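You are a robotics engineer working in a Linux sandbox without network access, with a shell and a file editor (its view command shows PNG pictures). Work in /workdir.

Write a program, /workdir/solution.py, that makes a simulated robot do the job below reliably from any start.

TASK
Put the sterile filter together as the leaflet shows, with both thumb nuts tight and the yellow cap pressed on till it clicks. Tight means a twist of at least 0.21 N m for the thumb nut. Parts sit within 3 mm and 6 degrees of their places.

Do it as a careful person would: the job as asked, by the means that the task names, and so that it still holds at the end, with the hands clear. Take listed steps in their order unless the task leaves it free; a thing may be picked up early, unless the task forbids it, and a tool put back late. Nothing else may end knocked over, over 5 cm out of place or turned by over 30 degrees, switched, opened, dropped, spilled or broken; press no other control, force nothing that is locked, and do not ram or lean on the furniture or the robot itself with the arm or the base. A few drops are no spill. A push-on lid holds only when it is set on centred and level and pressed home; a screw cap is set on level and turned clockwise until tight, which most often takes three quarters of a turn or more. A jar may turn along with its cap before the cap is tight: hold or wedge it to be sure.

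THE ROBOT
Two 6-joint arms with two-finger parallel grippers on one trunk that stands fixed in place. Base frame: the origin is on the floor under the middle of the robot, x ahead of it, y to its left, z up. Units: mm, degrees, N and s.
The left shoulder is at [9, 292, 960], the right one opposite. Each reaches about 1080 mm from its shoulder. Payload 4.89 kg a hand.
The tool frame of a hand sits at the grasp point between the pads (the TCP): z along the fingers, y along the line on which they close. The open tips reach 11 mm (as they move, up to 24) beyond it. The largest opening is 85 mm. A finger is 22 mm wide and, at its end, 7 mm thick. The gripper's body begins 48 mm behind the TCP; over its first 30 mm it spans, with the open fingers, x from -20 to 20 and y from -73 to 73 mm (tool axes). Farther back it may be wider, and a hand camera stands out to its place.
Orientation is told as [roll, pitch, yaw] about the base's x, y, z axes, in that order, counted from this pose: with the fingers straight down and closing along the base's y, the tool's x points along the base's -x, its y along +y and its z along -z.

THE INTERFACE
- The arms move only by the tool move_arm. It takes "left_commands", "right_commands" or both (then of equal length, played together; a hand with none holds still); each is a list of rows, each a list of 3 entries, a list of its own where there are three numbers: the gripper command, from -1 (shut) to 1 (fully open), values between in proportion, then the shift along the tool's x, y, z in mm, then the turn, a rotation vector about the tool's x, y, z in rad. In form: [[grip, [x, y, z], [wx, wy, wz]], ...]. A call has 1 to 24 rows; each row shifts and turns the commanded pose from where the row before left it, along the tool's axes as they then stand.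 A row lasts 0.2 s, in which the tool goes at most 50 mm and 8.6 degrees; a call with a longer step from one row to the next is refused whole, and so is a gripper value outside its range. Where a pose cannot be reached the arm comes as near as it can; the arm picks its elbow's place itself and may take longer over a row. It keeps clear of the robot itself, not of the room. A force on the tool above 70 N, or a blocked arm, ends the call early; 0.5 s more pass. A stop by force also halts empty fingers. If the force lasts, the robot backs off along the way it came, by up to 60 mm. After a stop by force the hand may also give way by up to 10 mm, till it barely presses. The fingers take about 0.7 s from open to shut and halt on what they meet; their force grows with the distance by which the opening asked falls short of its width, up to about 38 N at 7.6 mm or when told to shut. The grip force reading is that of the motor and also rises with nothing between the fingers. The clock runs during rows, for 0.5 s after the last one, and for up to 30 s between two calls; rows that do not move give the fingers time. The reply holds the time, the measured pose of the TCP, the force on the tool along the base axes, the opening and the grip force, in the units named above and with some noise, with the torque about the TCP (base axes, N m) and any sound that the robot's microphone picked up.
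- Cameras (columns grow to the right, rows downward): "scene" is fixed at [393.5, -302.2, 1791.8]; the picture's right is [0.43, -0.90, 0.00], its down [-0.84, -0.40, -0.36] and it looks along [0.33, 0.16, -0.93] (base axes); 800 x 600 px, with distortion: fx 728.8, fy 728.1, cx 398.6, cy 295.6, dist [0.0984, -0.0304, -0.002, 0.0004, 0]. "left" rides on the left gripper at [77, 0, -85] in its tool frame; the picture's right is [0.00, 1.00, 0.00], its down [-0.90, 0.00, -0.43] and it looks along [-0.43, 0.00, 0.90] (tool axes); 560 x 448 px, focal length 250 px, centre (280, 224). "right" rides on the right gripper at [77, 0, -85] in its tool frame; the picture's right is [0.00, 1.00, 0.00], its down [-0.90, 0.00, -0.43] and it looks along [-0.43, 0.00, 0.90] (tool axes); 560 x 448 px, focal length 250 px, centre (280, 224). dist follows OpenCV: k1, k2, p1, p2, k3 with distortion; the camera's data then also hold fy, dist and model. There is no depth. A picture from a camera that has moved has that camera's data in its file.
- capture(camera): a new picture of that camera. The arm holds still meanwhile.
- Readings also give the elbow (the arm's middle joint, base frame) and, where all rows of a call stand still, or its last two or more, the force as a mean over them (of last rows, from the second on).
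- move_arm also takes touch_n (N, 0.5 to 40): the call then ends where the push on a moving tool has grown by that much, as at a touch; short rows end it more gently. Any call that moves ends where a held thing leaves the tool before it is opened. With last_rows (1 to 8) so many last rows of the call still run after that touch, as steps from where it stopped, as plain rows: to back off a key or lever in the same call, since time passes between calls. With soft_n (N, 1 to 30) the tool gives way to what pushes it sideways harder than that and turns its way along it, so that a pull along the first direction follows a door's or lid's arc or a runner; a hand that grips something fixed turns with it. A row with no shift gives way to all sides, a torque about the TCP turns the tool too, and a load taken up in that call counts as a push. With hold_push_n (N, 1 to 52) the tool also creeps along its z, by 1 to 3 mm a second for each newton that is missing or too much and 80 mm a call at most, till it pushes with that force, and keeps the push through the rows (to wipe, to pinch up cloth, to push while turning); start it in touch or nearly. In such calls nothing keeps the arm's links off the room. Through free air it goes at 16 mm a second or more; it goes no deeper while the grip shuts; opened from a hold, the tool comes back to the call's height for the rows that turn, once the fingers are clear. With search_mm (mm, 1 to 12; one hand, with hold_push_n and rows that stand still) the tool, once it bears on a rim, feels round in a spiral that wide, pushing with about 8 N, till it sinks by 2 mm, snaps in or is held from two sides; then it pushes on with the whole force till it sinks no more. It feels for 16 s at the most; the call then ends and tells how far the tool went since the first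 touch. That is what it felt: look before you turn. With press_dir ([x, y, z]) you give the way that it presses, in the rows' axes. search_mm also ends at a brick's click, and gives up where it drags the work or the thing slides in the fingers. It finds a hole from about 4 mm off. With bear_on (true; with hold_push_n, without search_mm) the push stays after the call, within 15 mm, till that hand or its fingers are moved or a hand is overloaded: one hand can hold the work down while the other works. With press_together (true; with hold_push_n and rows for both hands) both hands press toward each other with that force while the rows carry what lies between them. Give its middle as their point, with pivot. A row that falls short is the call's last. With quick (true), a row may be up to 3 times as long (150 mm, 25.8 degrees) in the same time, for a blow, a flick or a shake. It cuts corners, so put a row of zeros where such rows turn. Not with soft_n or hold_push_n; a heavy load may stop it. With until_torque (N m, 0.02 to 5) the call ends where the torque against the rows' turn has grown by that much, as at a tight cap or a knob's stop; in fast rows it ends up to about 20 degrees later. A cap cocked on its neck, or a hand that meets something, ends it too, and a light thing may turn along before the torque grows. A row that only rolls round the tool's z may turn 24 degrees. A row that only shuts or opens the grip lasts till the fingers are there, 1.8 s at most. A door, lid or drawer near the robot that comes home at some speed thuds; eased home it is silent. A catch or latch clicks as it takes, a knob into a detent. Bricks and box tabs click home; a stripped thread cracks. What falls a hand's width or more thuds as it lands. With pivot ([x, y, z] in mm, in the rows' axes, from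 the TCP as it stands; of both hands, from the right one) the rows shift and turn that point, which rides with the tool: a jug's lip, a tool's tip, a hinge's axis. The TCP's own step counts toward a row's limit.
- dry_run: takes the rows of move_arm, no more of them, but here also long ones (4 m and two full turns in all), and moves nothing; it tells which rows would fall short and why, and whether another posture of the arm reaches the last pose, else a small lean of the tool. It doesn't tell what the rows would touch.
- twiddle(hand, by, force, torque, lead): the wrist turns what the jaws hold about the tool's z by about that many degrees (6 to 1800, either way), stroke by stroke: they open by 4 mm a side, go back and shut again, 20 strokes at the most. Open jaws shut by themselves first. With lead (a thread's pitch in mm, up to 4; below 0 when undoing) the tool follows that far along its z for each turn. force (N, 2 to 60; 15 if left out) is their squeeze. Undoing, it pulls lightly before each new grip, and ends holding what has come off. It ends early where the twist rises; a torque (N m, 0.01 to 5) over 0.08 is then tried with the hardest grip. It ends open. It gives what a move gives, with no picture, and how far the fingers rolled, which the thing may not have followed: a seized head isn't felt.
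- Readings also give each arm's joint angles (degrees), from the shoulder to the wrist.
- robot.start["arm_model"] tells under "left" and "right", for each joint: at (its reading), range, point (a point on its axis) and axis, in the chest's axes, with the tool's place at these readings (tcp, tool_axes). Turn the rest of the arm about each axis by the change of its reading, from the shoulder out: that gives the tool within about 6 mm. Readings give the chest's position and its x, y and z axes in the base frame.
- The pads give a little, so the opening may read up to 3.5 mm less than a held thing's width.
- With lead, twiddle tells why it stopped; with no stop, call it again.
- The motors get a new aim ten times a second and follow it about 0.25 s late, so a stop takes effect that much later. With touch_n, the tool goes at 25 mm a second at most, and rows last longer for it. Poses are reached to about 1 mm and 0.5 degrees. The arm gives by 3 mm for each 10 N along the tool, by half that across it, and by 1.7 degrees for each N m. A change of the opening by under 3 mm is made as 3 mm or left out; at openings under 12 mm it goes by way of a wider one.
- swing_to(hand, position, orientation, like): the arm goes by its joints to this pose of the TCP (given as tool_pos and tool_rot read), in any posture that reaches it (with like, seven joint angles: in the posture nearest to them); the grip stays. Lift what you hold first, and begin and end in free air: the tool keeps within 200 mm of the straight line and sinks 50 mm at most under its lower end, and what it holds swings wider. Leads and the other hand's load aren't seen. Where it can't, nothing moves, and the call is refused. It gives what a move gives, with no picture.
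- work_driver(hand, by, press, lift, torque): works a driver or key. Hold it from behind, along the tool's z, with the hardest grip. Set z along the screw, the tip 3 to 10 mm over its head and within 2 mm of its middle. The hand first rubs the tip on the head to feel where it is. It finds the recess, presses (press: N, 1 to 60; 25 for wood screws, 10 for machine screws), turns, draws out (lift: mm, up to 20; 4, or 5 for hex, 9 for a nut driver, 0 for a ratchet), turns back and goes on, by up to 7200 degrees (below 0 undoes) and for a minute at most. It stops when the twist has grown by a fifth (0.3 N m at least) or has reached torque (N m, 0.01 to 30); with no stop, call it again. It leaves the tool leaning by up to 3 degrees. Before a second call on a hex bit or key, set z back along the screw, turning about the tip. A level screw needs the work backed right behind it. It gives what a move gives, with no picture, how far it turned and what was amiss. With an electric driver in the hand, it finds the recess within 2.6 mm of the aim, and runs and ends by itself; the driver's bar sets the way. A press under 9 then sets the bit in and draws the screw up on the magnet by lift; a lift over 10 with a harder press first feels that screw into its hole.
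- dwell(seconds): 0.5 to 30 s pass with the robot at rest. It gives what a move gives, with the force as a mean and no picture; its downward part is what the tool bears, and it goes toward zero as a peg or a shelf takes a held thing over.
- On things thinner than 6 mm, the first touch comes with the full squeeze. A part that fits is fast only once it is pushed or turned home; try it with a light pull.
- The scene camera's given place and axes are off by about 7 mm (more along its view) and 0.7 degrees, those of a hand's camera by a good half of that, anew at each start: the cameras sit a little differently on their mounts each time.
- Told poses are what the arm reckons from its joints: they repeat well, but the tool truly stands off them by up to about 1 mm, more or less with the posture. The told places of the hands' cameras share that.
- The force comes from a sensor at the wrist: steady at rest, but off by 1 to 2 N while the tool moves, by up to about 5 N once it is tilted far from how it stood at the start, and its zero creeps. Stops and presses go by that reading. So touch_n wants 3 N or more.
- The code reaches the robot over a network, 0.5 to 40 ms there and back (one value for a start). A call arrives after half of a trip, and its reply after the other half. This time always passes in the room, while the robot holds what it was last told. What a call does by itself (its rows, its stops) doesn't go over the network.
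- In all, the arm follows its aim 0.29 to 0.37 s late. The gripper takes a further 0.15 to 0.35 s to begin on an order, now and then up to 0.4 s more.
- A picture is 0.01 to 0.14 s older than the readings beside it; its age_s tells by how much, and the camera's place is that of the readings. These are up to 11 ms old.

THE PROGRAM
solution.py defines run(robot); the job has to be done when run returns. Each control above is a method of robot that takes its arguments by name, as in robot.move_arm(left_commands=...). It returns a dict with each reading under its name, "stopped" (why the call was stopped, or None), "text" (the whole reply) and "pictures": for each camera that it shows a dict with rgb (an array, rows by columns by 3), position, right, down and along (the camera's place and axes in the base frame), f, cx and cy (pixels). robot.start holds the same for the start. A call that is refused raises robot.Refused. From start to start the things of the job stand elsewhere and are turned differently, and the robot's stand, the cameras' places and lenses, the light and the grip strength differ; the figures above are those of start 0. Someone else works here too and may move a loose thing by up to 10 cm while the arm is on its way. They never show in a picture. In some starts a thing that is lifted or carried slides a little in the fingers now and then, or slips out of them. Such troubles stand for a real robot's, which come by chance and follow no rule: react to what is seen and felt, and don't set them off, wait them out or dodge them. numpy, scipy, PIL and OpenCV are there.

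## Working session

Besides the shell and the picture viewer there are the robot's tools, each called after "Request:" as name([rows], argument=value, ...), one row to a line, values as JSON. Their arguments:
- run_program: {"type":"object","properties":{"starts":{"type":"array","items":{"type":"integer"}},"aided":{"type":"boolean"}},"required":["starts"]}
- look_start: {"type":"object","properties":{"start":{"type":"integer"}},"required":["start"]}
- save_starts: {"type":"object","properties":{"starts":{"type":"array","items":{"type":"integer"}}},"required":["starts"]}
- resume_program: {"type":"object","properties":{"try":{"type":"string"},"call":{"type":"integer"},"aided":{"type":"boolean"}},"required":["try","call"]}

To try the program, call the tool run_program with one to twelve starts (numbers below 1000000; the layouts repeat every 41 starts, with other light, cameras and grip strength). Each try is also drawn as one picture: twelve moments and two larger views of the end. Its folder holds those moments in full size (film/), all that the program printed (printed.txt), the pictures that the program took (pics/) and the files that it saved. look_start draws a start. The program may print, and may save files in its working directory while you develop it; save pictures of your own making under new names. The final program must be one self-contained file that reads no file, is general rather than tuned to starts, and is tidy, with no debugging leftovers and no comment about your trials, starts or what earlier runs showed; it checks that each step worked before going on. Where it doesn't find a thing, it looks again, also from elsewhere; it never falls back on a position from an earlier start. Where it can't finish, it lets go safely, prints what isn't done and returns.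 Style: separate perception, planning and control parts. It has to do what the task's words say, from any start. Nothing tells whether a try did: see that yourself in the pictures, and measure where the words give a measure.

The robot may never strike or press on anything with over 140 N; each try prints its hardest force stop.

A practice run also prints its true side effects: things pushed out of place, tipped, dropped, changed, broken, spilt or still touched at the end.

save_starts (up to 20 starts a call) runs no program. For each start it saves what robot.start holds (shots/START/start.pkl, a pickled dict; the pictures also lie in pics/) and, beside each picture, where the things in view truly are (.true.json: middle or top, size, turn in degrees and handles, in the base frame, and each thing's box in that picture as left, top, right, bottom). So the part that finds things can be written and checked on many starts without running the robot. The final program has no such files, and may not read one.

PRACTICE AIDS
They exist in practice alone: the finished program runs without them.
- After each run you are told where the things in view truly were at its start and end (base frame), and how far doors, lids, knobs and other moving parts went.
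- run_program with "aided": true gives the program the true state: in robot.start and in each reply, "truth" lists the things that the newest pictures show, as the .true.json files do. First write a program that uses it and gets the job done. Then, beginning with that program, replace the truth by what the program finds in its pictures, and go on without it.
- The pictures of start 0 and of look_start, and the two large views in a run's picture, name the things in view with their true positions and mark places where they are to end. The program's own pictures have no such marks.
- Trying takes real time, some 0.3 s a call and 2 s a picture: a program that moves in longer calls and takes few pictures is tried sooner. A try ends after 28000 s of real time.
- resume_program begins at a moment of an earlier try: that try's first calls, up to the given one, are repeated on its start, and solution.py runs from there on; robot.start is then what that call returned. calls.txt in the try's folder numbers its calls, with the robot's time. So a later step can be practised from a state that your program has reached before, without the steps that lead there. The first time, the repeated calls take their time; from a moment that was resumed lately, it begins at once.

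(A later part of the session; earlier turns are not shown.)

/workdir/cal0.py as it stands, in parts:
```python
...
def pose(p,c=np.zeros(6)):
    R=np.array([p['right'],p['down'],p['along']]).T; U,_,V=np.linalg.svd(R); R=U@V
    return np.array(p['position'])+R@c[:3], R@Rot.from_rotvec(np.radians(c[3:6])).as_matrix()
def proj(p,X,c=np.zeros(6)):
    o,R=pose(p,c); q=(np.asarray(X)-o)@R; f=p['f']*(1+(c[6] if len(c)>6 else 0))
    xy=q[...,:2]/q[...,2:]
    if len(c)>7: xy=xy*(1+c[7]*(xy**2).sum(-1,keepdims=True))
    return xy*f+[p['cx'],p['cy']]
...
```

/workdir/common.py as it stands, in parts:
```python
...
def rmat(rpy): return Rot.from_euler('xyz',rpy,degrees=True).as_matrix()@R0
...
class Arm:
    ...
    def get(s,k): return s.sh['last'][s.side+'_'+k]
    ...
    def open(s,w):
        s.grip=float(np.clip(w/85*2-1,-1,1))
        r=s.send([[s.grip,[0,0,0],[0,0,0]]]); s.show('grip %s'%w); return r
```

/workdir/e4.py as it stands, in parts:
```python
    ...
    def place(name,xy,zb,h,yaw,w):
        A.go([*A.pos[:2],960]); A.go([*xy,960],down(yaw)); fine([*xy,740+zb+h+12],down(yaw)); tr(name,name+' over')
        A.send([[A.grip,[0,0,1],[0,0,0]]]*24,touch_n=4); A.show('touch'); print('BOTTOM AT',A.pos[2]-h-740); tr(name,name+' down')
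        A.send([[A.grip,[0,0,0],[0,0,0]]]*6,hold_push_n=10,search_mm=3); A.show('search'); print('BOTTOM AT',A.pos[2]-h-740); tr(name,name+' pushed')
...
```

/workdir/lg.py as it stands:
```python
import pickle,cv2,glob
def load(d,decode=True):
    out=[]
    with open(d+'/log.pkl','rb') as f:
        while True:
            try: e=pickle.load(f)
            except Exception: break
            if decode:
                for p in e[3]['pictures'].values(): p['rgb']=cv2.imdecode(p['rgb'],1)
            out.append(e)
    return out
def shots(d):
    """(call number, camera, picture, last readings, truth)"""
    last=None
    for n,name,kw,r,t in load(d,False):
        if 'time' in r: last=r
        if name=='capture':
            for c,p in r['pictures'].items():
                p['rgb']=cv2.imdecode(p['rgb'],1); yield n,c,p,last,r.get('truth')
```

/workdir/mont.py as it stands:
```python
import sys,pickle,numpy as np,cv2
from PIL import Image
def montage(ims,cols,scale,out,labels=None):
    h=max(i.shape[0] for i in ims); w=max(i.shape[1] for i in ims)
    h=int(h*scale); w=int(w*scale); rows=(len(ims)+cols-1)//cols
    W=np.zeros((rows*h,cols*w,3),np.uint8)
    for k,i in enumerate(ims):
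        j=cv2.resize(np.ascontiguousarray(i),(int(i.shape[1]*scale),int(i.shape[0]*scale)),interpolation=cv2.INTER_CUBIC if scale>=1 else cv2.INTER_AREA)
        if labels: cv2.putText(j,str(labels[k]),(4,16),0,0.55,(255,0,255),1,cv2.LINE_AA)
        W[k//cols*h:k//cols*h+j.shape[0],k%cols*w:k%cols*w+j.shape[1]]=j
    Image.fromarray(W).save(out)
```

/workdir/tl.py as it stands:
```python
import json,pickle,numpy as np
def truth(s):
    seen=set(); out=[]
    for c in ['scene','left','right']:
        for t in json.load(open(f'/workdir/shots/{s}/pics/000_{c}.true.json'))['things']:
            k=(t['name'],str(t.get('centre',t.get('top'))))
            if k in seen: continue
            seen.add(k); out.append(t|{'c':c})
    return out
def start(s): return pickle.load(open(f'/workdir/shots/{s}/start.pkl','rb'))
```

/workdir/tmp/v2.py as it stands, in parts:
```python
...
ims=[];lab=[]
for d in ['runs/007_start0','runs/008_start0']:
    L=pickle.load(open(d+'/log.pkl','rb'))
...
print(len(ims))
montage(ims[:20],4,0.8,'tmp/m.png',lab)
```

```bash
cd /workdir && cat > tmp/st.py <<'E'
import sys,glob; sys.path.insert(0,'/workdir')
from lg import *; from cal0 import proj
import numpy as np
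np.set_printoptions(precision=2,suppress=True,linewidth=200)
spec={'porous support disc':(0,14,14),'membrane ring':(0,12,10),'stepped seal':(15,20,14),'thumb nut':(5,9,16),'inlet cap':(0,3,18),'head plate':(15,20,10),'filter base':(38,42,12)}
S={}
for d in sorted(glob.glob('runs/009*')+glob.glob('runs/010*')):
    sh=list(shots(d)); T={}
    for *_,t in sh:
        for q in t: T[(q['name'],tuple(q.get('centre',[0])))]=q
    print(d[9:],[(q['name'][:6],q['centre'][:2],q['yaw']) for q in T.values() if 'leaflet' in q['name']])
    for n,c,p,last,t in sh[2:]:
        L=np.log(p['rgb'].astype(np.float32)+8); F=np.dstack([L[...,1]-0.5*(L[...,0]+L[...,2]),L[...,0]-L[...,2],L.mean(2)])
        for q in T.values():
            if q['name'] not in spec: continue
            r0,r1,h=spec[q['name']]; a=np.random.rand(300)*6.28
            def samp(r0,r1,h):
                r=r0+(r1-r0)*np.random.rand(300); uv=proj(p,np.c_[q['centre'][0]+r*np.cos(a),q['centre'][1]+r*np.sin(a),r*0+740+h]).round().astype(int)
                if uv.min()<0 or uv[:,0].max()>559 or uv[:,1].max()>262: return None
                return np.median(F[uv[:,1],uv[:,0]],0)
            f=samp(r0,r1,h); R=q['size'][0]/2; b=samp(R+15,R+30,0)
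            if f is None or b is None: continue
            S.setdefault(q['name'],[]).append(f-b); S.setdefault('table',[]).append(b)
for k,v in S.items():
    v=np.array(v); print(k,len(v),*[np.percentile(v[:,i],[0,5,50,95,100]) for i in range(3)])
E
python3 tmp/st.py | sed 's/\.0\b//g'
```

```text
start1 [('filter', [1089, -160], -90)]
start10 [('filter', [1037, -247], -93)]
start13 [('filter', [956, -244], -87), ('pump l', [719, 510], -90)]
start15 [('filter', [1039, -260], -90), ('pump l', [769, 460], -90)]
start3 [('filter', [997, -188], -90), ('pump l', [718, 560], -90)]
start6 [('filter', [989, -210], -90)]
start41 [('filter', [939, -160], -90), ('pump l', [669, 560], -90)]
start43 [('filter', [1039, -231], -90), ('pump l', [769, 510], -90)]
start48 [('filter', [1029, -201], -91)]
start55 [('filter', [1039, -210], -90), ('pump l', [769, 510], -90)]
start58 [('filter', [1039, -160], -90)]
start60 [('filter', [944, -217], -90), ('pump l', [669, 510], -90)]
start61 [('filter', [992, -115], -88), ('pump l', [718, 560], -90)]
start63 [('filter', [1095, -209], -90)]
start64 [('filter', [947, -267], -90), ('pump l', [669, 460], -90)]
start66 [('filter', [1085, -191], -88)]
start67 [('filter', [1036, -222], -89), ('pump l', [769, 510], -90)]
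start69 [('filter', [1039, -160], -90)]
porous support disc 36 [-0.08 -0.08 -0.07 -0.05 -0.05] [0.3  0.3  0.33 0.36 0.37] [-0.03 -0.02  0.04  0.09  0.14]
table 283 [0.03 0.07 0.12 0.14 0.15] [-0.1  -0.06  0.05  0.16  0.34] [4.43 4.6  4.89 5.12 5.2 ]
membrane ring 38 [-0.12 -0.12 -0.1  -0.09 -0.09] [0.03 0.03 0.07 0.09 0.09] [0.29 0.3  0.34 0.4  0.4 ]
head plate 16 [-0.13 -0.13 -0.12 -0.11 -0.1 ] [-0.04 -0.03  0.01  0.04  0.05] [-0.05 -0.01  0.32  0.49  0.54]
filter base 51 [-0.13 -0.13 -0.12 -0.11 -0.04] [0.01 0.01 0.03 0.04 0.04] [-0.3  -0.26 -0.13  0.01  0.03]
stepped seal 34 [-0.45 -0.45 -0.44 -0.41 -0.38] [1.   1.05 1.17 1.23 1.24] [-0.52 -0.51 -0.48 -0.44 -0.42]
thumb nut 70 [-0.15 -0.14 -0.12 -0.07 -0.01] [-0.01  0.01  0.02  0.04  0.07] [-1.03 -1.   -0.93 -0.7  -0.13]
inlet cap 38 [0.   0.02 0.35 0.48 0.48] [0.01 0.35 1.44 1.71 1.72] [-0.27 -0.26 -0.17 -0.03  0.02]
```

```bash
cd /workdir && cat > tmp/mount.py <<'E'
import sys; sys.path.insert(0,'/workdir')
from tl import *; from common import rmat
np.set_printoptions(precision=3,suppress=True,linewidth=200)
A=[];P=[]
for s in range(30):
    st=start(s)
    for h in ('left','right'):
        p=st['pictures'][h]; R=rmat(st[h+'_tool_rot']); A.append(np.r_[(p['position']-st[h+'_tool_pos'])@R,p['along']@R,p['f'],p['cx'],p['cy'],len(p)])
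    P.append(np.r_[st['left_tool_pos'],st['left_tool_rot'],st['right_tool_pos'],st['right_tool_rot'],st['chest position']])
A=np.array(A); print(A.min(0),A.max(0),sep='\n'); P=np.array(P); print(P.min(0),P.max(0),sep='\n')
import pickle
from mont import montage
L=pickle.load(open('runs/006_start0/log.pkl','rb')); print([(l[0]) for l in L])
L4=pickle.load(open('runs/004_start0/log.pkl','rb')); print([(l[0]) for l in L4])
for l in L: print(l[0],l[2]['right_tool_pos'],l[2]['right_tool_rot'],l[2]['right_width'])
E
python3 tmp/mount.py
```

```text
[ 75.901  -1.046 -84.134  -0.432  -0.002   0.902 250.    280.    224.      9.   ]
[ 77.546   1.066 -82.7    -0.429   0.003   0.903 250.    280.    224.      9.   ]
[ 472.9  -31.7  991.5   -0.1   -0.1   -0.1  380.5 -590.7  989.9   -0.2   -0.1   -0.2   -0.3   -0.3  959.8]
[ 647.   148.  1100.     0.     0.1    0.1  640.5 -325.2 1093.7    0.1    0.1    0.2    0.3    0.3  960.2]
['base 925 0', 'base 925 -45', 'base 925 -90', 'base 925 -135', 'base 925 -160', 'base 925 45', 'base 925 90', 'base 925 135', 'base 925 160', 'base 1010 135', 'base 1010 45', 'base 1010 -45', 'base 1010 -135', 'base [77, 0, 925] [0, 0, 0]', 'base [77, 60, 925] [0, 0, 0]', 'base [77, -60, 925] [0, 0, 0]', 'base [-40, 0, 930] [0, -20, 0]', 'base [0, 70, 940] [-20, 0, 0]', 'base [0, -70, 940] [20, 0, 0]', 'base [-70, 0, 915] [0, 0, 0]', 'base [-75, 0, 830] [0, -35, 0]', 'base [-75, 0, 930] [0, -20, 0]', 'plate 0', 'plate 45', 'plate 90', 'plate -45', 'plate -90', 'hand 0 85', 'own 0 85', 'hand 90 85', 'own 90 85', 'hand 90 56', 'own 90 56', 'hand 90 30', 'own 90 30', 'hand 90 0', 'own 90 0', 'hand -90 85', 'own -90 85', 'hand -45 85', 'own -45 85']
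['base_hi', 'base_mid', 'base_top', 'base_side', 's', 'leaf', 'leaf', 'leaf', 'head plate', 'head plate side', 'thumb nut', 'thumb nut side', 'inlet cap', 'inlet cap side', 'stepped seal', 'stepped seal side', 'porous support disc', 'porous support disc side', 'membrane ring', 'membrane ring side', 'filter barrel', 'filter barrel side']
base 925 0 [743.0, -195.5, 925.8] [0.0, 0.0, 0.0] 85.1
base 925 -45 [743.5, -193.9, 924.8] [-0.1, 0.0, -44.8] 85.1
base 925 -90 [743.5, -193.9, 925.0] [-0.1, 0.0, -90.0] 85.1
base 925 -135 [743.7, -194.6, 924.5] [0.0, 0.1, -135.1] 85.1
base 925 -160 [743.5, -194.3, 925.5] [-0.1, 0.0, -160.0] 85.1
base 925 45 [743.1, -194.1, 924.2] [0.0, -0.2, 44.6] 85.1
base 925 90 [744.0, -194.7, 924.9] [0.1, 0.1, 90.2] 85.1
base 925 135 [743.8, -194.2, 925.0] [0.1, 0.1, 134.9] 85.1
base 925 160 [743.1, -194.6, 925.0] [0.1, -0.1, 160.3] 85.1
base 1010 135 [743.0, -194.7, 1010.0] [-0.1, 0.1, 135.2] 85.1
base 1010 45 [742.8, -194.5, 1010.0] [-0.1, -0.2, 45.0] 85.1
base 1010 -45 [743.4, -194.1, 1010.6] [-0.2, 0.0, -45.2] 85.1
base 1010 -135 [743.9, -194.5, 1009.3] [-0.2, 0.0, -135.1] 85.1
base [77, 0, 925] [0, 0, 0] [820.6, -194.7, 924.7] [0.1, -0.1, 0.0] 85.1
base [77, 60, 925] [0, 0, 0] [819.9, -133.9, 925.7] [0.1, -0.1, 0.0] 85.1
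base [77, -60, 925] [0, 0, 0] [820.9, -254.1, 925.2] [-0.1, 0.2, 0.0] 85.1
base [-40, 0, 930] [0, -20, 0] [703.6, -194.8, 929.9] [0.2, -20.1, -0.1] 85.1
base [0, 70, 940] [-20, 0, 0] [743.9, -124.6, 939.5] [-20.0, 0.0, -0.1] 85.1
base [0, -70, 940] [20, 0, 0] [743.1, -264.4, 941.1] [19.8, -0.1, 0.0] 85.1
base [-70, 0, 915] [0, 0, 0] [673.7, -195.2, 914.4] [0.2, 0.2, -0.1] 85.1
base [-75, 0, 830] [0, -35, 0] [668.7, -194.5, 830.1] [0.0, -34.9, 0.0] 85.1
base [-75, 0, 930] [0, -20, 0] [668.5, -193.9, 929.6] [-0.1, -20.2, 0.0] 85.1
plate 0 [614.1, -140.0, 829.7] [0.2, 0.3, 0.0] 85.1
plate 45 [613.8, -141.6, 830.0] [-0.1, 0.1, 45.2] 85.1
plate 90 [613.8, -141.6, 830.0] [-0.1, 0.1, 89.9] 85.1
plate -45 [613.9, -141.3, 830.1] [0.3, 0.2, -44.9] 85.1
plate -90 [613.9, -141.4, 830.1] [0.0, -0.1, -90.1] 85.1
hand 0 85 [559.8, -150.0, 999.8] [0.0, -0.1, -0.1] 85.1
own 0 85 [559.8, -150.0, 999.8] [0.0, -0.1, -0.1] 85.1
hand 90 85 [559.6, -149.8, 999.9] [0.2, -0.2, 90.2] 85.1
own 90 85 [559.6, -149.8, 999.9] [0.2, -0.2, 90.2] 85.1
hand 90 56 [560.2, -150.7, 999.8] [0.2, -0.2, 90.2] 56.2
own 90 56 [560.2, -150.7, 999.8] [0.2, -0.2, 90.2] 56.2
hand 90 30 [559.5, -149.7, 999.8] [-0.3, -0.4, 89.7] 30.4
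own 90 30 [559.6, -149.7, 999.8] [-0.3, -0.4, 89.7] 30.4
hand 90 0 [560.9, -150.2, 1000.7] [0.2, -0.2, 90.2] 0.0
own 90 0 [560.9, -150.2, 1000.7] [0.2, -0.2, 90.2] 0.0
hand -90 85 [559.6, -150.0, 1000.1] [-0.2, 0.1, -89.9] 84.7
own -90 85 [559.6, -150.0, 1000.1] [-0.2, 0.1, -89.9] 84.7
hand -45 85 [559.7, -149.9, 1000.1] [0.1, 0.1, -45.1] 84.7
own -45 85 [559.7, -149.9, 1000.1] [0.1, 0.1, -45.2] 84.7
```

```bash
cd /workdir && cat > src/a_head.py <<'E'
"""Puts the sterile filter together.

Perception turns hand-camera pictures into poses, planning finds grasps and
collision-free ways, control moves the arms, and the job strings the steps together.
Units are mm, degrees, N and N m; heights of the filter count from the table top.
"""
import itertools
from dataclasses import dataclass, field

import cv2
import numpy as np
from scipy import ndimage
from scipy.optimize import least_squares
from scipy.spatial.transform import Rotation


# ======================================================================================
# Dimensions
# ======================================================================================

@dataclass(frozen=True)
class Kind:
    """The shape and look of a part, and how it is held and seated."""
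    name: str
    width: float        # across the fingers; the diameter of a round part
    length: float
    height: float       # of the main body
    colour: str
    seat: float         # height of its underside in the finished filter
    tip: float          # height of the fingertips over its underside when it is held

    @property
    def is_round(self):
        return self.length == self.width


BASE = Kind("base", 100, 160, 12, "metal", 0, 22)
DISC = Kind("support disc", 46, 46, 14, "beige", 40, 4.5)
RING = Kind("membrane ring", 56, 56, 14, "blue", 48, 3)
BARREL = Kind("barrel", 56, 56, 55, "metal", 57, 30)
SEAL = Kind("seal", 54, 54, 14, "red", 109, 5)
PLATE = Kind("head plate", 56, 148, 10, "metal", 123, 1.5)
NUT = Kind("thumb nut", 30, 30, 16, "black", 133, 4)
CAP = Kind("cap", 20, 20, 18, "yellow", 139, 4)
ORDER = (DISC, RING, BARREL, SEAL, PLATE, NUT, NUT, CAP)

CUP_RADIUS, CUP_HEIGHT = 31.0, 43.0
DRAIN_RADIUS, DRAIN_HEIGHT = 3.5, 40.0
STUD_OFFSET, STUD_HEIGHT, COLLAR_RADIUS = 60.0, 147.0, 8.0
BORE_RADIUS = 19.5
PLATE_CHAMFER, PLATE_HOLE_RADIUS, NIPPLE_HEIGHT = 12.0, 4.75, 28.0
THREAD_PITCH, THREAD_START = 1.25, 140.0
LEAFLET_WIDTH, LEAFLET_DEPTH, LEAFLET_HEIGHT, LEAFLET_LEAN = 420.0, 193.0, 265.0, 135.0
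BENCH_HEIGHT = 740.0    # the standard height; the true one is measured with the camera

CAMERA_PLACE = np.array([77.0, 0.0, -83.6])
CAMERA_AXES = np.array([[0, -0.90259, -0.4305], [1, 0, 0], [0, -0.4305, 0.90259]])
UP = np.array([0.0, 0.0, 1.0])


class Trouble(Exception):
    """A step did not work."""


def about_z(degrees):
    c, s = np.cos(np.radians(degrees)), np.sin(np.radians(degrees))
    return np.array([[c, -s, 0], [s, c, 0], [0, 0, 1]])


def wrapped(degrees, period=360):
    return (degrees + period / 2) % period - period / 2


def fingertip_reach(opening):
    """How far the fingertips stand out beyond the TCP at this opening."""
    return np.sqrt(57.15 ** 2 - (opening / 2 - 5) ** 2) - 32.85


def box_corners(xs, ys, zs):
    return np.array(list(itertools.product(xs, ys, zs)), float)


def circle(radius, height, count=48):
    angles = np.arange(count) * 2 * np.pi / count
    return np.c_[radius * np.cos(angles), radius * np.sin(angles), np.full(count, height)]


@dataclass
class Frame:
    """A rigid pose. A part's frame sits under its middle, with x along its length."""
    origin: np.ndarray
    axes: np.ndarray = field(default_factory=lambda: np.eye(3))

    @staticmethod
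    def upright(x, y, z, yaw=0.0):
        return Frame(np.array([x, y, z], float), about_z(yaw))

    @property
    def yaw(self):
        return np.degrees(np.arctan2(self.axes[1, 0], self.axes[0, 0]))

    def outer(self, points):
        return np.asarray(points, float) @ self.axes.T + self.origin

    def inner(self, points):
        return (np.asarray(points, float) - self.origin) @ self.axes

    def inverse(self):
        return Frame(-self.origin @ self.axes, self.axes.T)

    def __matmul__(self, other):
        return Frame(self.outer(other.origin), self.axes @ other.axes)

    def nudged(self, step):
        """Shifted by step[:3] and turned by step[3:], both in its own axes."""
        turn = Rotation.from_rotvec(np.radians(step[3:])).as_matrix()
        return self @ Frame(np.asarray(step[:3], float), turn)
E
cat > src/b_view.py <<'E'


# ======================================================================================
# Perception
# ======================================================================================

TABLE_GREENNESS = 0.12  # by how much the table is greener than grey, in log colour


def ramp(value, zero, one):
    return np.clip((value - zero) / (one - zero), 0, 1)


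def sample(image, pixels):
    return ndimage.map_coordinates(image, [pixels[..., 1], pixels[..., 0]], order=1, mode="constant")


class Camera:
    """A hand camera: how it truly sits on its hand, and how it renders the table's green."""

    def __init__(self):
        self.error = np.zeros(6)
        self.calibrated = False
        self.table_hue = None

    def mount(self, error=None):
        return Frame(CAMERA_PLACE, CAMERA_AXES).nudged(self.error if error is None else error)


class View:
    """A picture from a hand camera, with its geometry and colour maps."""

    def __init__(self, camera, picture, tcp, opening):
        self.camera, self.opening = camera, opening
        self.rgb = np.asarray(picture["rgb"])
        self.focal, self.centre = picture["f"], np.array([picture["cx"], picture["cy"]])
        told = np.array([picture["right"], picture["down"], picture["along"]]).T
        axes = Rotation.from_matrix(told @ CAMERA_AXES.T).as_matrix()
        self.tool = Frame(np.array(tcp, float), axes)
        self._read_colours()

    def eye(self, error=None):
        return self.tool @ self.camera.mount(error)

    def project(self, points, error=None):
        local = self.eye(error).inner(points)
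        return self.centre + self.focal * local[..., :2] / np.maximum(local[..., 2:], 1.0)

    def scale(self, point):
        """Pixels per mm at a point."""
        return self.focal / max(self.eye().inner(point)[2], 1.0)

    def clear(self, solids=()):
        """1 where neither the hand nor any of these convex solids is in the picture."""
        mask = np.ones(self.rgb.shape[:2], np.uint8)
        for corners in [self.tool.outer(box) for box in hand_boxes(self.opening)] + list(solids):
            pixels = np.clip(self.project(corners), -20000, 20000)
            cv2.fillConvexPoly(mask, cv2.convexHull(pixels.round().astype(np.int32)), 0)
        margin = 5 if self.camera.calibrated else 25
        return cv2.erode(mask, np.ones((margin, margin))).astype(np.float32)

    def from_above(self, images, grid, height):
        """The images as they fall on a grid of (x, y) places at this height."""
        pixels = self.project(np.dstack([grid, np.full(grid.shape[:2], height)]))
        pixels = np.clip(pixels, -9, 9999).astype(np.float32)
        return [cv2.remap(image, pixels, None, cv2.INTER_LINEAR) for image in images]

    def _read_colours(self):
        """Greenness, warmth and brightness against the table's, which takes out the colour cast."""
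        red, green, blue = cv2.split(np.log(cv2.GaussianBlur(self.rgb.astype(np.float32), (0, 0), 1) + 8))
        hue = np.dstack([green - (red + blue) / 2, red - blue])
        light = (red + green + blue) / 3
        hues = hue[self.clear() > 0][::7]
        table = self.camera.table_hue
        if table is None:
            table = np.median(hues[abs(hues[:, 0] - np.percentile(hues[:, 0], 91)) < 0.02], axis=0)
        for _ in range(3):
            alike = (abs(hues - table) < (0.04, 0.08)).all(axis=1)
            if alike.mean() > 0.03:
                table = np.median(hues[alike], axis=0)
        if self.camera.table_hue is None:
            self.camera.table_hue = table
        self.table_hue = table
        self.greenness, self.warmth = cv2.split(hue - table)
        weight = cv2.resize(self.likeness("green"), None, fx=0.125, fy=0.125, interpolation=cv2.INTER_AREA) ** 4
        coarse = cv2.resize(light, weight.shape[::-1], interpolation=cv2.INTER_AREA)
        overall = (weight * coarse).sum() / (weight.sum() + 1e-6)
        nearby = ((cv2.GaussianBlur(weight * coarse, (0, 0), 3) + 0.01 * overall)
                  / (cv2.GaussianBlur(weight, (0, 0), 3) + 0.01))
        self.table_light = cv2.resize(nearby, light.shape[::-1])
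        self.brightness = light - self.table_light

    def likeness(self, colour):
        """How much each pixel is of this colour, from 0 to 1."""
        greenness, warmth = self.greenness, self.warmth
        if colour == "green":
            return ramp(greenness, -0.09, -0.035) * ramp(greenness, 0.25, 0.15) * ramp(abs(warmth), 0.24, 0.14)
        if colour == "metal":
            return ramp(greenness, -0.035, -0.09) * ramp(abs(warmth), 0.24, 0.14) * ramp(self.brightness, -0.8, -0.55)
        if colour == "black":
            return ramp(greenness, -0.02, -0.07) * ramp(abs(warmth), 0.4, 0.25) * ramp(self.brightness, -0.4, -0.7)
        if colour == "beige":
            return ramp(warmth, 0.12, 0.24) * ramp(warmth, 0.8, 0.6) * ramp(greenness, -0.2, -0.12)
        if colour == "blue":
            return ramp(warmth, -0.25, -0.5)
        if colour == "red":
            return ramp(warmth, 0.5, 0.8) * ramp(greenness, -0.2, -0.32)
        return ramp(warmth, 0.6, 0.9) * ramp(greenness, -0.08, 0.04)

    def contrast(self, colour):
        """A map that drops by about 1 across the outline of a thing of this colour.

        It is linear in the pixel values, so blur does not shift the outline.
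        """
        cast, warm = self.table_hue[0] - TABLE_GREENNESS, self.table_hue[1] / 2 + 0.01
        mix = {"metal": (4.2, -8.4, 4.2), "black": (-0.55, -0.55, -0.55), "beige": (3.5, -1.5, -2),
               "blue": (-0.5, -1, 1.5), "red": (1.2, -1.2, 0), "yellow": (0.8, 0, -0.8)}[colour]
        balanced = np.float32(mix * np.exp([-warm, -cast, warm]))
        return ((self.rgb + np.float32(8)) @ balanced) * np.exp(-self.table_light)


def hand_boxes(opening):
    """Convex solids, in the tool frame, that cover the hand as its own camera sees it."""
    tip, half = fingertip_reach(opening), opening / 2
    boxes = [box_corners((-38, 38), (-32, 32), (-100, -68))]
    for side in (-1, 1):
        pad = box_corners((-11, 11), (side * half, side * (half + 8)), (tip - 38, tip))
        back = box_corners((-11, 11), (side * (half + 15),), (tip - 38, tip - 8))
        knuckle = box_corners((-20, 20), (side * (half - 1), side * (half + 32)), (tip - 70, tip - 38))
        root = box_corners((-20, 20), (side * 4, side * 60), (-90,))
        boxes += [np.r_[pad, back], np.r_[knuckle, root]]
    return boxes
E
cat > dev.py <<'E'
import glob,sys,pickle
sys.path.insert(0,'/workdir')
for f in sorted(glob.glob('/workdir/src/*.py')): exec(compile(open(f).read(),f,'exec'))
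import lg
from mont import montage
np.set_printoptions(precision=2,suppress=True,linewidth=200)
def old_views(d,cal=True):
    cam=Camera(); L=pickle.load(open(f'/workdir/runs/{d}/log.pkl','rb'))
    if cal: cam.error=np.load('/workdir/tmp/cal1.npy')[3:]; cam.calibrated=True
    return [(l[0],View(cam,l[1],l[2]['right_tool_pos'],l[2]['right_width']),l[3] if len(l)>3 else None) for l in L]
def log_views(d):
    cams={'left':Camera(),'right':Camera()}; out=[]; T={}
    for n,c,p,last,t in lg.shots(d):
        v=View(cams[c],p,last[c+'_tool_pos'],last[c+'_width']); v.n=n; v.side=c; v.truth=t; out.append(v)
        for q in t or []: T[(q['name'],tuple(q.get('centre',[0])))]=q
    return out,list(T.values())
SURVEYS=sorted(glob.glob('/workdir/runs/009*')+glob.glob('/workdir/runs/010*'))
NAMES={BASE:'filter base',DISC:'porous support disc',RING:'membrane ring',BARREL:'filter barrel',SEAL:'stepped seal',PLATE:'head plate',NUT:'thumb nut',CAP:'inlet cap'}
def grey(a,lo=0,hi=1): return np.repeat((np.clip((a-lo)/(hi-lo),0,1)*255).astype(np.uint8)[...,None],3,2)
def edge(v,m):
    im=(255*(v.rgb/255.)**0.6).astype(np.uint8); e=cv2.morphologyEx(m,cv2.MORPH_GRADIENT,np.ones((2,2)))>0; im[e]=(255,0,255); return im
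E
cat > tmp/t1.py <<'E'
exec(open('/workdir/dev.py').read())
V=old_views('006_start0'); ims=[edge(v,v.clear()) for n,v,_ in V if n.startswith('own 90')]
V=old_views('007_start0')
for i,c in ((4,'beige'),(20,'metal')):
    v=V[i][1]; ims+=[edge(v,v.clear()),grey(v.likeness('green')),grey(v.likeness(c)),grey(v.contrast(c),-1.5,1.5)]
montage(ims,4,0.8,'tmp/m.png')
E
python3 tmp/t1.py
```

```text
(no output)
```

View /workdir/tmp/m.png

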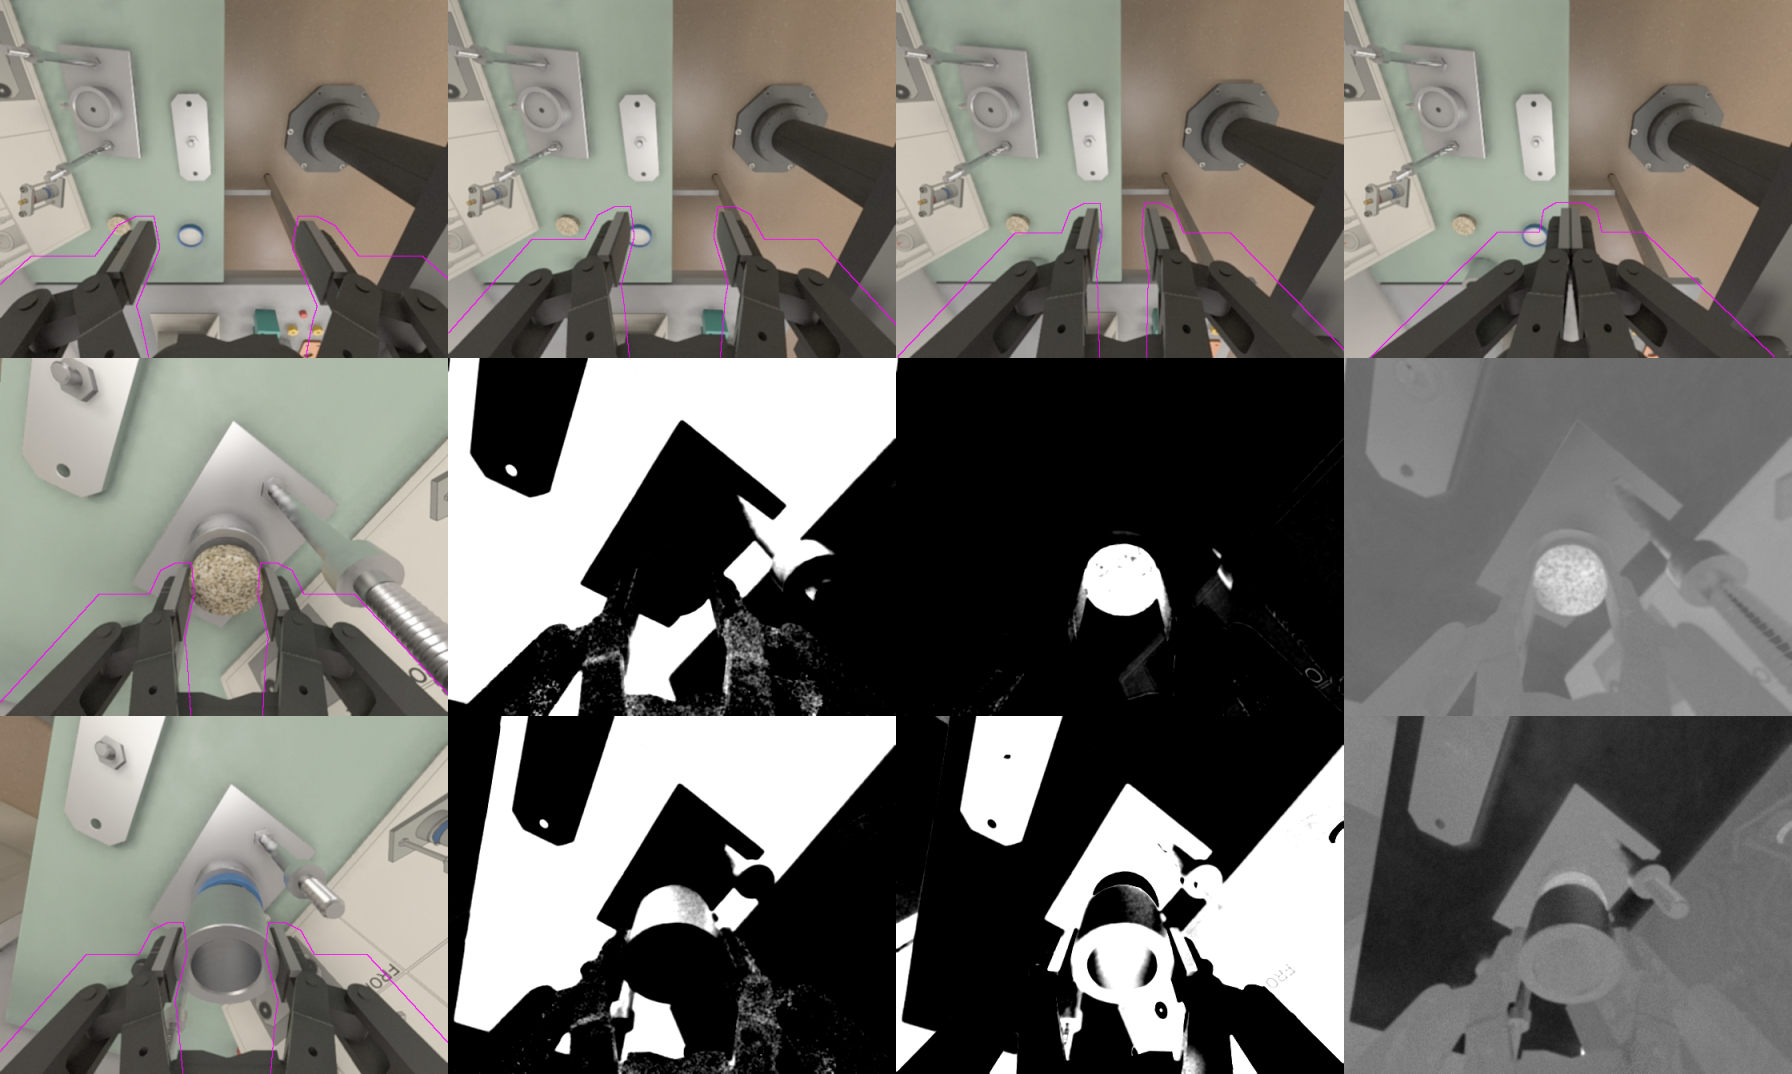

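```bash
cd /workdir && python3 - <<'E'
s=open('src/b_view.py').read()
s=s.replace("boxes = [box_corners((-38, 38), (-32, 32), (-100, -68))]","boxes = [box_corners((-20, 20), (-32, 32), (-85, -52))]")
s=s.replace("knuckle = box_corners((-20, 20), (side * (half - 1), side * (half + 32)), (tip - 70, tip - 38))","knuckle = box_corners((-15, 15), (side * half, side * (half + 31)), (tip - 60, tip - 40))")
s=s.replace("root = box_corners((-20, 20), (side * 4, side * 60), (-90,))","root = box_corners((-20, 20), (side * 4, side * 60), (-85,))")
open('src/b_view.py','w').write(s)
E
cat > src/c_find.py <<'E'


def polygon(kind):
    """The corners of a part as seen from above, counter-clockwise."""
    if kind.is_round:
        return circle(kind.width / 2, 0, 24)[:, :2]
    x, y = kind.length / 2, kind.width / 2
    cut = PLATE_CHAMFER if kind is PLATE else 0
    half = [(x, y - cut), (x - cut, y), (cut - x, y), (-x, y - cut)] if cut else [(x, y), (-x, y)]
    return np.r_[half, -np.array(half)]


def prism(corners, low, high):
    return np.r_[np.c_[corners, np.full(len(corners), low)], np.c_[corners, np.full(len(corners), high)]]


def post(radius, low, high, x=0.0):
    return prism(circle(radius, 0, 16)[:, :2] + (x, 0), low, high)


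def plan_grid(low, high, step):
    xs, ys = (np.arange(low[i], high[i] + step, step) for i in (0, 1))
    return np.dstack(np.meshgrid(xs, ys, indexing="ij"))


def depth_outside(kind, points):
    """How far points in a part's frame lie outside its footprint; below 0 inside it."""
    if kind.is_round:
        return np.hypot(points[..., 0], points[..., 1]) - kind.width / 2
    return box_distance(abs(points[..., :2]) - (kind.length / 2, kind.width / 2))


def box_distance(excess):
    """The distance from a box, given by how much a point exceeds it along each axis."""
    return np.linalg.norm(np.maximum(excess, 0), axis=-1) + np.minimum(excess.max(axis=-1), 0)


def mean_under(image, seen, stencil, least_seen):
    """The mean of the seen part of an image under a stencil, at each place."""
    stencil = np.float32(stencil / stencil.sum())
    total, share = (cv2.filter2D(layer, -1, stencil, borderType=cv2.BORDER_CONSTANT) for layer in (image * seen, seen))
    return total / np.maximum(share, least_seen)


def spot(view, kind, low, high, underside, hidden=()):
    """Likely places of an upright part between two corners (x, y), as (score, frame), best first."""
    step = 2.0 if kind.is_round else 3.0
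    grid = plan_grid(np.subtract(low, kind.length), np.add(high, kind.length), step)
    green = view.likeness("green")
    own = 1 - green if kind is BASE else view.likeness(kind.colour)
    height = underside + kind.height * (1 if kind.colour == "metal" else 0.55)
    own, green, seen = view.from_above([own, green, view.clear(hidden)], grid, height)
    span = step * np.ceil((np.hypot(kind.length, kind.width) / 2 + 16) / step)
    around = plan_grid((-span, -span), (span, span), step)
    yaws = [0] if kind.is_round else range(0, 180, 4)
    scores = []
    for yaw in yaws:
        outside = depth_outside(kind, around @ about_z(yaw)[:2, :2])
        body, border = outside < -1, (outside > 2) & (outside < 13)
        if kind in (RING, BARREL):
            wall = 7 if kind is RING else 8
            body, border = body & (outside > -wall), border | (outside < -wall - 5)
        match = mean_under(own, seen, body, 0.7) - mean_under(own, seen, border, 0.4)
        scores.append(match * ramp(mean_under(green, seen, border, 0.4), -0.2, 0.4))
    best, turn = np.max(scores, axis=0), np.argmax(scores, axis=0)
    peaks = (best == ndimage.maximum_filter(best, int(kind.width / step))) & (best > 0.45)
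    peaks &= ((grid >= low) & (grid <= high)).all(axis=2)
    found = [(best[i, j], Frame.upright(*grid[i, j], underside, yaws[turn[i, j]])) for i, j in np.argwhere(peaks)]
    return sorted(found, key=lambda item: -item[0])


def outline(kind, eye):
    """Points on a part's visible outline and the way out of it there, in the part's frame.

    Upright metal faces mirror the table, so metal parts show the outline of their top.
    """
    if not kind.is_round:
        corners = polygon(kind)
        points, normals = [], []
        for a, b in zip(corners, np.roll(corners, -1, axis=0)):
            length = np.linalg.norm(b - a)
            along = (b - a) / length
            for distance in np.linspace(4, length - 4, int(length / 4)):
                points.append([*(a + along * distance), kind.height])
                normals.append([along[1], -along[0], 0])
        return np.array(points), np.array(normals)
    points, normals = circle(kind.width / 2, kind.height), circle(1, 0)
    if kind is BARREL:
        return np.r_[points, circle(BORE_RADIUS, kind.height)], np.r_[normals, -normals]
    facing = ((eye - points) * normals).sum(axis=1) > 0
    points[facing, 2] = {SEAL: 3}.get(kind, 0)
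    return points, normals


@dataclass
class Fit:
    frame: Frame
    support: float      # the share of the visible outline that lies on an edge in the picture
    visible: float      # the share of the outline that is visible
    doubt: np.ndarray   # the standard error of each fitted quantity


def fit_outline(views, kind, frame, hidden=(), free=None, reach=6.0, stiffness=0.02):
    """Moves a part's frame along the free axes of Frame.nudged till its outline lies on the edges."""
    free = free or ((0, 1) if kind.is_round else (0, 1, 5))
    moves = np.eye(6)[list(free)]
    layers = [(view, cv2.GaussianBlur(view.contrast(kind.colour), (0, 0), 0.7), view.clear(hidden)) for view in views]
    total = np.zeros(len(free))
    for window in np.geomspace(reach, 1.5, 5).tolist() + [1.5] * 3:
        slopes, offsets, weights, seen = (np.concatenate(column) for column in zip(
            *(edge_offsets(*layer, kind, frame, moves, window) for layer in layers)))
        weights = weights / (1 + (2 * offsets / window) ** 2)
        normal = slopes.T @ (slopes * weights[:, None]) + np.eye(len(free)) * stiffness
        step = np.linalg.solve(normal, slopes.T @ (weights * offsets) * 1.3 - stiffness * total)
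        total += step
        frame = frame.nudged(step @ moves)
    support = ((weights > 0.3) & (abs(offsets) < 0.8)).sum() / max(seen.sum(), 1)
    return Fit(frame, support, seen.mean(), np.sqrt(np.diag(np.linalg.inv(normal))))


def edge_offsets(view, contrast, clear, kind, frame, moves, window):
    """For each outline point: its pixel shift per move, the way to the edge, the edge's strength, its visibility."""
    points, normals = outline(kind, frame.inner(view.eye().origin))
    pixels = view.project(frame.outer(points))
    along = view.project(frame.outer(points + 0.1 * np.cross(UP, normals))) - pixels
    along /= np.linalg.norm(along, axis=1, keepdims=True) + 1e-9
    out = along[:, ::-1] * (-1, 1)
    steps = np.arange(-np.ceil(2.5 * window), np.ceil(2.5 * window) + 0.1, 0.5)
    lines = pixels[:, None] + steps[:, None] * out[:, None]
    profile = np.mean([sample(contrast, lines + side * along[:, None]) for side in (-2, -1, 0, 1, 2)], axis=0)
    middles = (steps[1:] + steps[:-1]) / 2
    drop = np.maximum(-np.diff(profile), 0)
    near = np.exp(-0.5 * (middles / window) ** 2)
    offsets = (drop ** 2 * near) @ middles / ((drop ** 2) @ near + 1e-9)
    seen = np.all([sample(clear, pixels + side * out) > 0.99 for side in (-3, 0, 3)], axis=0)
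    strength = ramp(-np.diff(profile) @ near, 0.12, 0.45) * seen
    slopes = [((view.project(frame.nudged(0.1 * move).outer(points)) - pixels) * out).sum(axis=1) / 0.1
              for move in moves]
    return np.array(slopes).T, offsets, strength, seen


def leaflet_corners(frame):
    profile = [(0, 0), (LEAFLET_LEAN, LEAFLET_HEIGHT), (LEAFLET_DEPTH, 0)]
    return frame.outer([(x, side * LEAFLET_WIDTH / 2, z) for x, z in profile for side in (-1, 1)])


def find_table(views, height):
    """The table's two corners (x, y) and the frame under the middle of the leaflet's front edge."""
    step = 4.0
    grid = plan_grid((300, -1000), (1500, 600), step)
    layers = [view.from_above([view.likeness("green") * view.clear()], grid, height)[0] for view in views]
    green = cv2.morphologyEx(np.uint8(np.max(layers, axis=0) > 0.6), cv2.MORPH_OPEN, np.ones((3, 3)))
    count, labels, stats, _ = cv2.connectedComponentsWithStats(green)
    if count < 2 or stats[1:, cv2.CC_STAT_AREA].max() * step ** 2 < 300 ** 2:
        raise Trouble("the green table is not in view")
    green = np.float32(labels == 1 + stats[1:, cv2.CC_STAT_AREA].argmax())
    rows, columns = (np.flatnonzero(green.sum(axis=axis) * step > 70) for axis in (1, 0))
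    low, high = grid[rows[0], columns[0]], grid[rows[-1], columns[-1]]

    on_table = np.float32(((grid >= low) & (grid <= high)).all(axis=2))
    around = plan_grid((-280, -280), (280, 280), step)
    best = (0.5, None)
    for yaw in range(-30, 31, 2):
        local = around @ about_z(yaw)[:2, :2]
        outside = box_distance(abs(local - (30, 0)) - (30, LEAFLET_WIDTH / 2))
        border = (outside > 0) & (outside < 16) & (local[..., 0] < 60)
        body = (outside < 0) & (outside > -16)
        score = (mean_under(green, on_table, border, 0.8) - mean_under(green, on_table, body, 0.8)) * on_table
        if score.max() > best[0]:
            best = (score.max(), Frame.upright(*grid.reshape(-1, 2)[score.argmax()], height, yaw))
    return low, high, best[1]
E
cat > tmp/t2.py <<'E'
exec(open('/workdir/dev.py').read())
import time
for d in SURVEYS:
    t0=time.time(); V,T=log_views(d); lf=[q for q in T if q['name']=='filter leaflet'][0]; o=''
    for vs in (V[:2],V):
        lo,hi,L=find_table(vs,740); o+=f" {lo} {hi-lo} {(L.outer([96,0,0])[:2]-lf['centre'][:2]).round()} {L.yaw-lf['yaw']-90:.0f} |"
    print(d[-7:],o,round(time.time()-t0,1)); o=''
    for k in NAMES:
        tr=[np.array(q['centre'][:2]) for q in T if q['name']==NAMES[k]]; good=[[0] for _ in tr]; bad=[0]
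        for v in V:
            for s,f in spot(v,k,lo-15,hi+15,740,[leaflet_corners(L)]):
                e=[np.linalg.norm(f.origin[:2]-q) for q in tr]
                (good[np.argmin(e)] if min(e)<20 else bad).append(s)
        o+=f" {k.name[:4]} "+','.join(f'{max(g):.2f}/{len(g)-1}' for g in good)+(f' BAD{max(bad):.2f}' if max(bad) else '')
    print('    ',o,round(time.time()-t0,1))
E
python3 tmp/t2.py
```

```text
_start1  [ 692. -584.] [508. 824.] [-1.  3.] 4 | [ 692. -588.] [508. 828.] [7. 0.] 0 | 2.2
      base 0.92/5 BAD0.55 supp 0.99/4 BAD0.84 memb 0.49/1 barr 0.97/4 BAD0.55 seal 0.96/4 head 0.97/5 BAD0.73 thum 0.99/4,0.98/4 cap 1.00/5 25.7
start10  [ 644. -596.] [504. 824.] [-1. -9.] 3 | [ 644. -596.] [504. 824.] [ 3. -8.] 1 | 2.1
      base 0.97/5 BAD0.58 supp 0.87/3 BAD0.84 memb 0.54/3 barr 0.99/4 BAD0.52 seal 0.95/4 head 0.97/5 BAD0.60 thum 0.98/4,0.99/3 BAD0.50 cap 0.94/5 25.5
start13  [ 608. -624.] [496. 796.] [ 8. -5.] -1 | [ 608. -624.] [496. 796.] [ 8. -5.] -1 | 2.0
      base 0.97/5 BAD0.50 supp 1.00/4 BAD0.72 memb 0.61/3 barr 0.98/4 BAD0.52 seal 0.95/3 head 0.97/5 BAD0.63 thum 0.99/4,0.99/3 cap 0.99/5 24.7
start15  [ 648. -680.] [496. 808.] [5. 0.] 0 | [ 648. -680.] [496. 808.] [9. 0.] 0 | 2.2
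      base 0.98/5 BAD0.57 supp 0.97/4 BAD0.75 memb 0.57/4 barr 0.97/5 BAD0.53 seal 0.98/5 head 0.98/5 BAD0.62 thum 0.97/5,1.00/3 BAD0.63 cap 0.99/3 20.3
_start3  [ 604. -584.] [488. 812.] [ 3. -4.] 0 | [ 604. -588.] [488. 816.] [ 3. -4.] 0 | 1.6
      base 0.93/5 BAD0.53 supp 0.99/3 BAD0.82 memb 0.52/3 barr 0.92/4 BAD0.53 seal 0.96/5 head 0.97/5 BAD0.60 thum 0.92/3,0.99/3 cap 0.96/5 19.0
_start6  [ 604. -632.] [488. 812.] [3. 2.] 0 | [ 604. -636.] [488. 816.] [3. 2.] 0 | 1.6
      base 0.97/5 BAD0.67 supp 0.99/5 BAD0.78 memb 0.58/4 barr 0.90/4 BAD0.53 seal 0.94/5 head 0.93/3 BAD0.64 thum 0.99/4,0.98/4 cap 0.96/4 18.9
start41  [ 560. -576.] [488. 804.] [9. 0.] 0 | [ 560. -576.] [488. 804.] [9. 0.] 0 | 1.7
      base 0.94/5 BAD0.64 supp 0.97/5 BAD0.53 memb 0.63/4 barr 0.98/4 BAD0.54 seal 0.97/2 head 0.97/5 BAD0.59 thum 1.00/3,0.99/4 cap 0.95/4 19.1
start43  [ 648. -624.] [484. 800.] [-3. -1.] 0 | [ 648. -624.] [488. 800.] [-3. -1.] 0 | 1.6
      base 0.98/5 BAD0.51 supp 1.00/5 BAD0.68 memb 0.65/4 barr 0.99/4 BAD0.59 seal 0.98/4 head 0.96/3 BAD0.68 thum 0.98/5,0.98/4 BAD0.56 cap 0.99/5 19.1
start48  [ 648. -584.] [492. 808.] [ 3. -3.] 1 | [ 648. -584.] [492. 808.] [ 3. -3.] 1 | 1.5
      base 0.98/5 BAD0.57 supp 0.99/4 BAD0.81 memb 0.61/3 barr 0.87/5 BAD0.52 seal 0.97/5 head 0.97/5 BAD0.65 thum 0.99/4,0.98/3 BAD0.52 cap 0.99/5 18.8
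start55  [ 648. -640.] [492. 828.] [-3.  6.] 0 | [ 648. -644.] [512. 832.] [13.  2.] 0 | 1.6
      base 0.96/5 BAD0.54 supp 0.98/4 BAD0.85 memb 0.60/2 barr 0.99/5 BAD0.54 seal 0.93/4 head 0.97/5 BAD0.62 thum 0.99/5,0.98/2 BAD0.87 cap 0.96/4 BAD0.76 20.4
start58  [ 648. -580.] [492. 804.] [ 1. -4.] 0 | [ 648. -580.] [492. 804.] [ 1. -4.] 0 | 1.8
      base 0.97/5 BAD0.52 supp 0.98/4 BAD0.84 memb 0.57/1 barr 0.97/5 BAD0.52 seal 0.95/4 head 0.95/5 BAD0.60 thum 0.97/5,0.97/5 BAD0.51 cap 0.91/5 20.9
start60  [ 560. -632.] [488. 812.] [ 8. -3.] 0 | [ 560. -636.] [488. 816.] [ 8. -3.] 0 | 1.9
      base 0.96/5 BAD0.54 supp 0.98/5 BAD0.79 memb 0.54/3 barr 0.97/5 BAD0.53 seal 0.94/4 head 0.97/5 BAD0.61 thum 0.99/3,0.99/3 cap 0.97/3 21.8
start61  [ 612. -588.] [484. 816.] [8. 6.] 0 | [ 612. -588.] [484. 816.] [8. 2.] 0 | 1.9
      base 0.97/5 BAD0.52 supp 1.00/4 BAD0.84 memb 0.65/5 barr 0.96/4 BAD0.52 seal 0.95/4 head 0.96/5 BAD0.61 thum 1.00/3,1.00/4 BAD0.49 cap 0.99/5 21.7
start63  [ 696. -632.] [492. 812.] [ 1. -3.] 0 | [ 696. -632.] [496. 812.] [ 1. -3.] 0 | 1.9
      base 0.98/5 BAD0.63 supp 0.96/5 BAD0.78 memb 0.51/3 barr 0.99/4 BAD0.53 seal 0.98/5 head 0.97/5 BAD0.65 thum 0.99/3,0.96/3 BAD0.68 cap 0.96/4 22.6
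start64  [ 560. -676.] [472. 808.] [1. 3.] 0 | [ 560. -680.] [484. 812.] [ 5. -1.] 0 | 1.9
      base 0.93/5 BAD0.54 supp 0.99/5 BAD0.75 memb 0.49/1 barr 0.99/4 BAD0.54 seal 0.94/4 head 0.96/5 BAD0.62 thum 0.99/5,0.96/3 BAD0.50 cap 0.98/3 22.4
start66  [ 700. -600.] [504. 832.] [ 3. -9.] -2 | [ 700. -600.] [504. 832.] [11. -6.] 0 | 1.9
      base 0.97/5 BAD0.56 supp 0.97/4 BAD0.76 memb 0.49/2 barr 0.98/5 BAD0.53 seal 0.98/5 head 0.96/5 BAD0.64 thum 1.00/3,0.99/4 cap 0.98/3 BAD0.78 23.1
start67  [ 644. -632.] [472. 812.] [-0.  5.] 1 | [ 644. -636.] [496. 816.] [4. 2.] -1 | 1.9
      base 0.97/5 BAD0.55 supp 0.99/5 BAD0.69 memb 0.46/1 barr 0.95/4 BAD0.86 seal 0.95/3 head 0.97/5 BAD0.60 thum 0.99/5,1.00/4 BAD0.67 cap 0.96/4 BAD0.77 22.2
start69  [ 652. -576.] [488. 808.] [1. 0.] 0 | [ 652. -576.] [488. 808.] [5. 0.] 0 | 1.9
      base 0.98/5 BAD0.53 supp 0.98/5 BAD0.75 memb 0.58/2 barr 0.98/3 BAD0.52 seal 0.96/4 head 0.97/5 BAD0.64 thum 0.99/4,0.99/4 BAD0.53 cap 0.99/4 21.3
```

```bash
cd /workdir && python3 - <<'E'
s=open('src/c_find.py').read()
s=s.replace("""        if kind in (RING, BARREL):
            wall = 7 if kind is RING else 8
            body, border = body & (outside > -wall), border | (outside < -wall - 5)
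        match = mean_under(own, seen, body, 0.7) - mean_under(own, seen, border, 0.4)
""","""        if kind in (RING, BARREL):
            body, border = body & (outside > -8), border | (outside < -13)
        match = mean_under(own, seen, body, 0.7) - mean_under(own, seen, border, 0.4)
""")
s=s.replace("""    span = step * np.ceil(""","""    if kind is RING:
        own = cv2.dilate(own, np.ones((3, 3)))
    span = step * np.ceil(""")
open('src/c_find.py','w').write(s)
E
cat > tmp/t3.py <<'E'
exec(open('/workdir/dev.py').read())
ims=[];lab=[]
for d in SURVEYS:
    V,T=log_views(d); lo,hi,L=find_table(V,740); o=''
    for k in (DISC,RING,BARREL,NUT,CAP):
        tr=[np.array(q['centre'][:2]) for q in T if q['name']==NAMES[k]]
        for i,v in enumerate(V):
            for s,f in spot(v,k,lo-15,hi+15,740,[leaflet_corners(L)]):
                e=min(np.linalg.norm(f.origin[:2]-q) for q in tr)
                if k is RING and e<20: o+=' %.2f'%s
                if e>20 and s>0.66:
                    uv=v.project(f.outer([0,0,k.height*.7])); ims.append(cv2.getRectSubPix(edge(v,v.clear([leaflet_corners(L)])),(80,80),tuple(uv))); lab.append(f'{k.name[:3]} v{i} {s:.2f} {e:.0f}')
    print(d[-7:],o)
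print(len(ims)); montage(ims[:60],10,2,'tmp/m.png',lab)
E
python3 tmp/t3.py
```

```text
_start1  0.51 0.61 0.48 0.53
start10  0.62 0.59 0.66 0.71
start13  0.48 0.54 0.59 0.55 0.70
start15  0.63 0.60 0.72 0.67 0.69
_start3  0.56 0.61 0.78 0.67
_start6  0.77 0.61 0.81 0.67
start41  0.67 0.69 0.72 0.79
start43  0.46 0.69 0.69 0.76 0.79
start48  0.59 0.53 0.68 0.71
start55  0.69 0.52 0.78 0.57 0.61
start58  0.52 0.49 0.66 0.76
start60  0.70 0.50 0.76 0.49 0.61
start61  0.69 0.70 0.81 0.76 0.78
start63  0.55 0.47 0.67 0.52 0.69
start64  0.49 0.51 0.54
start66  0.50 0.62 0.61 0.68
start67  0.46 0.65 0.54
start69  0.58 0.64 0.71 0.77
34
```

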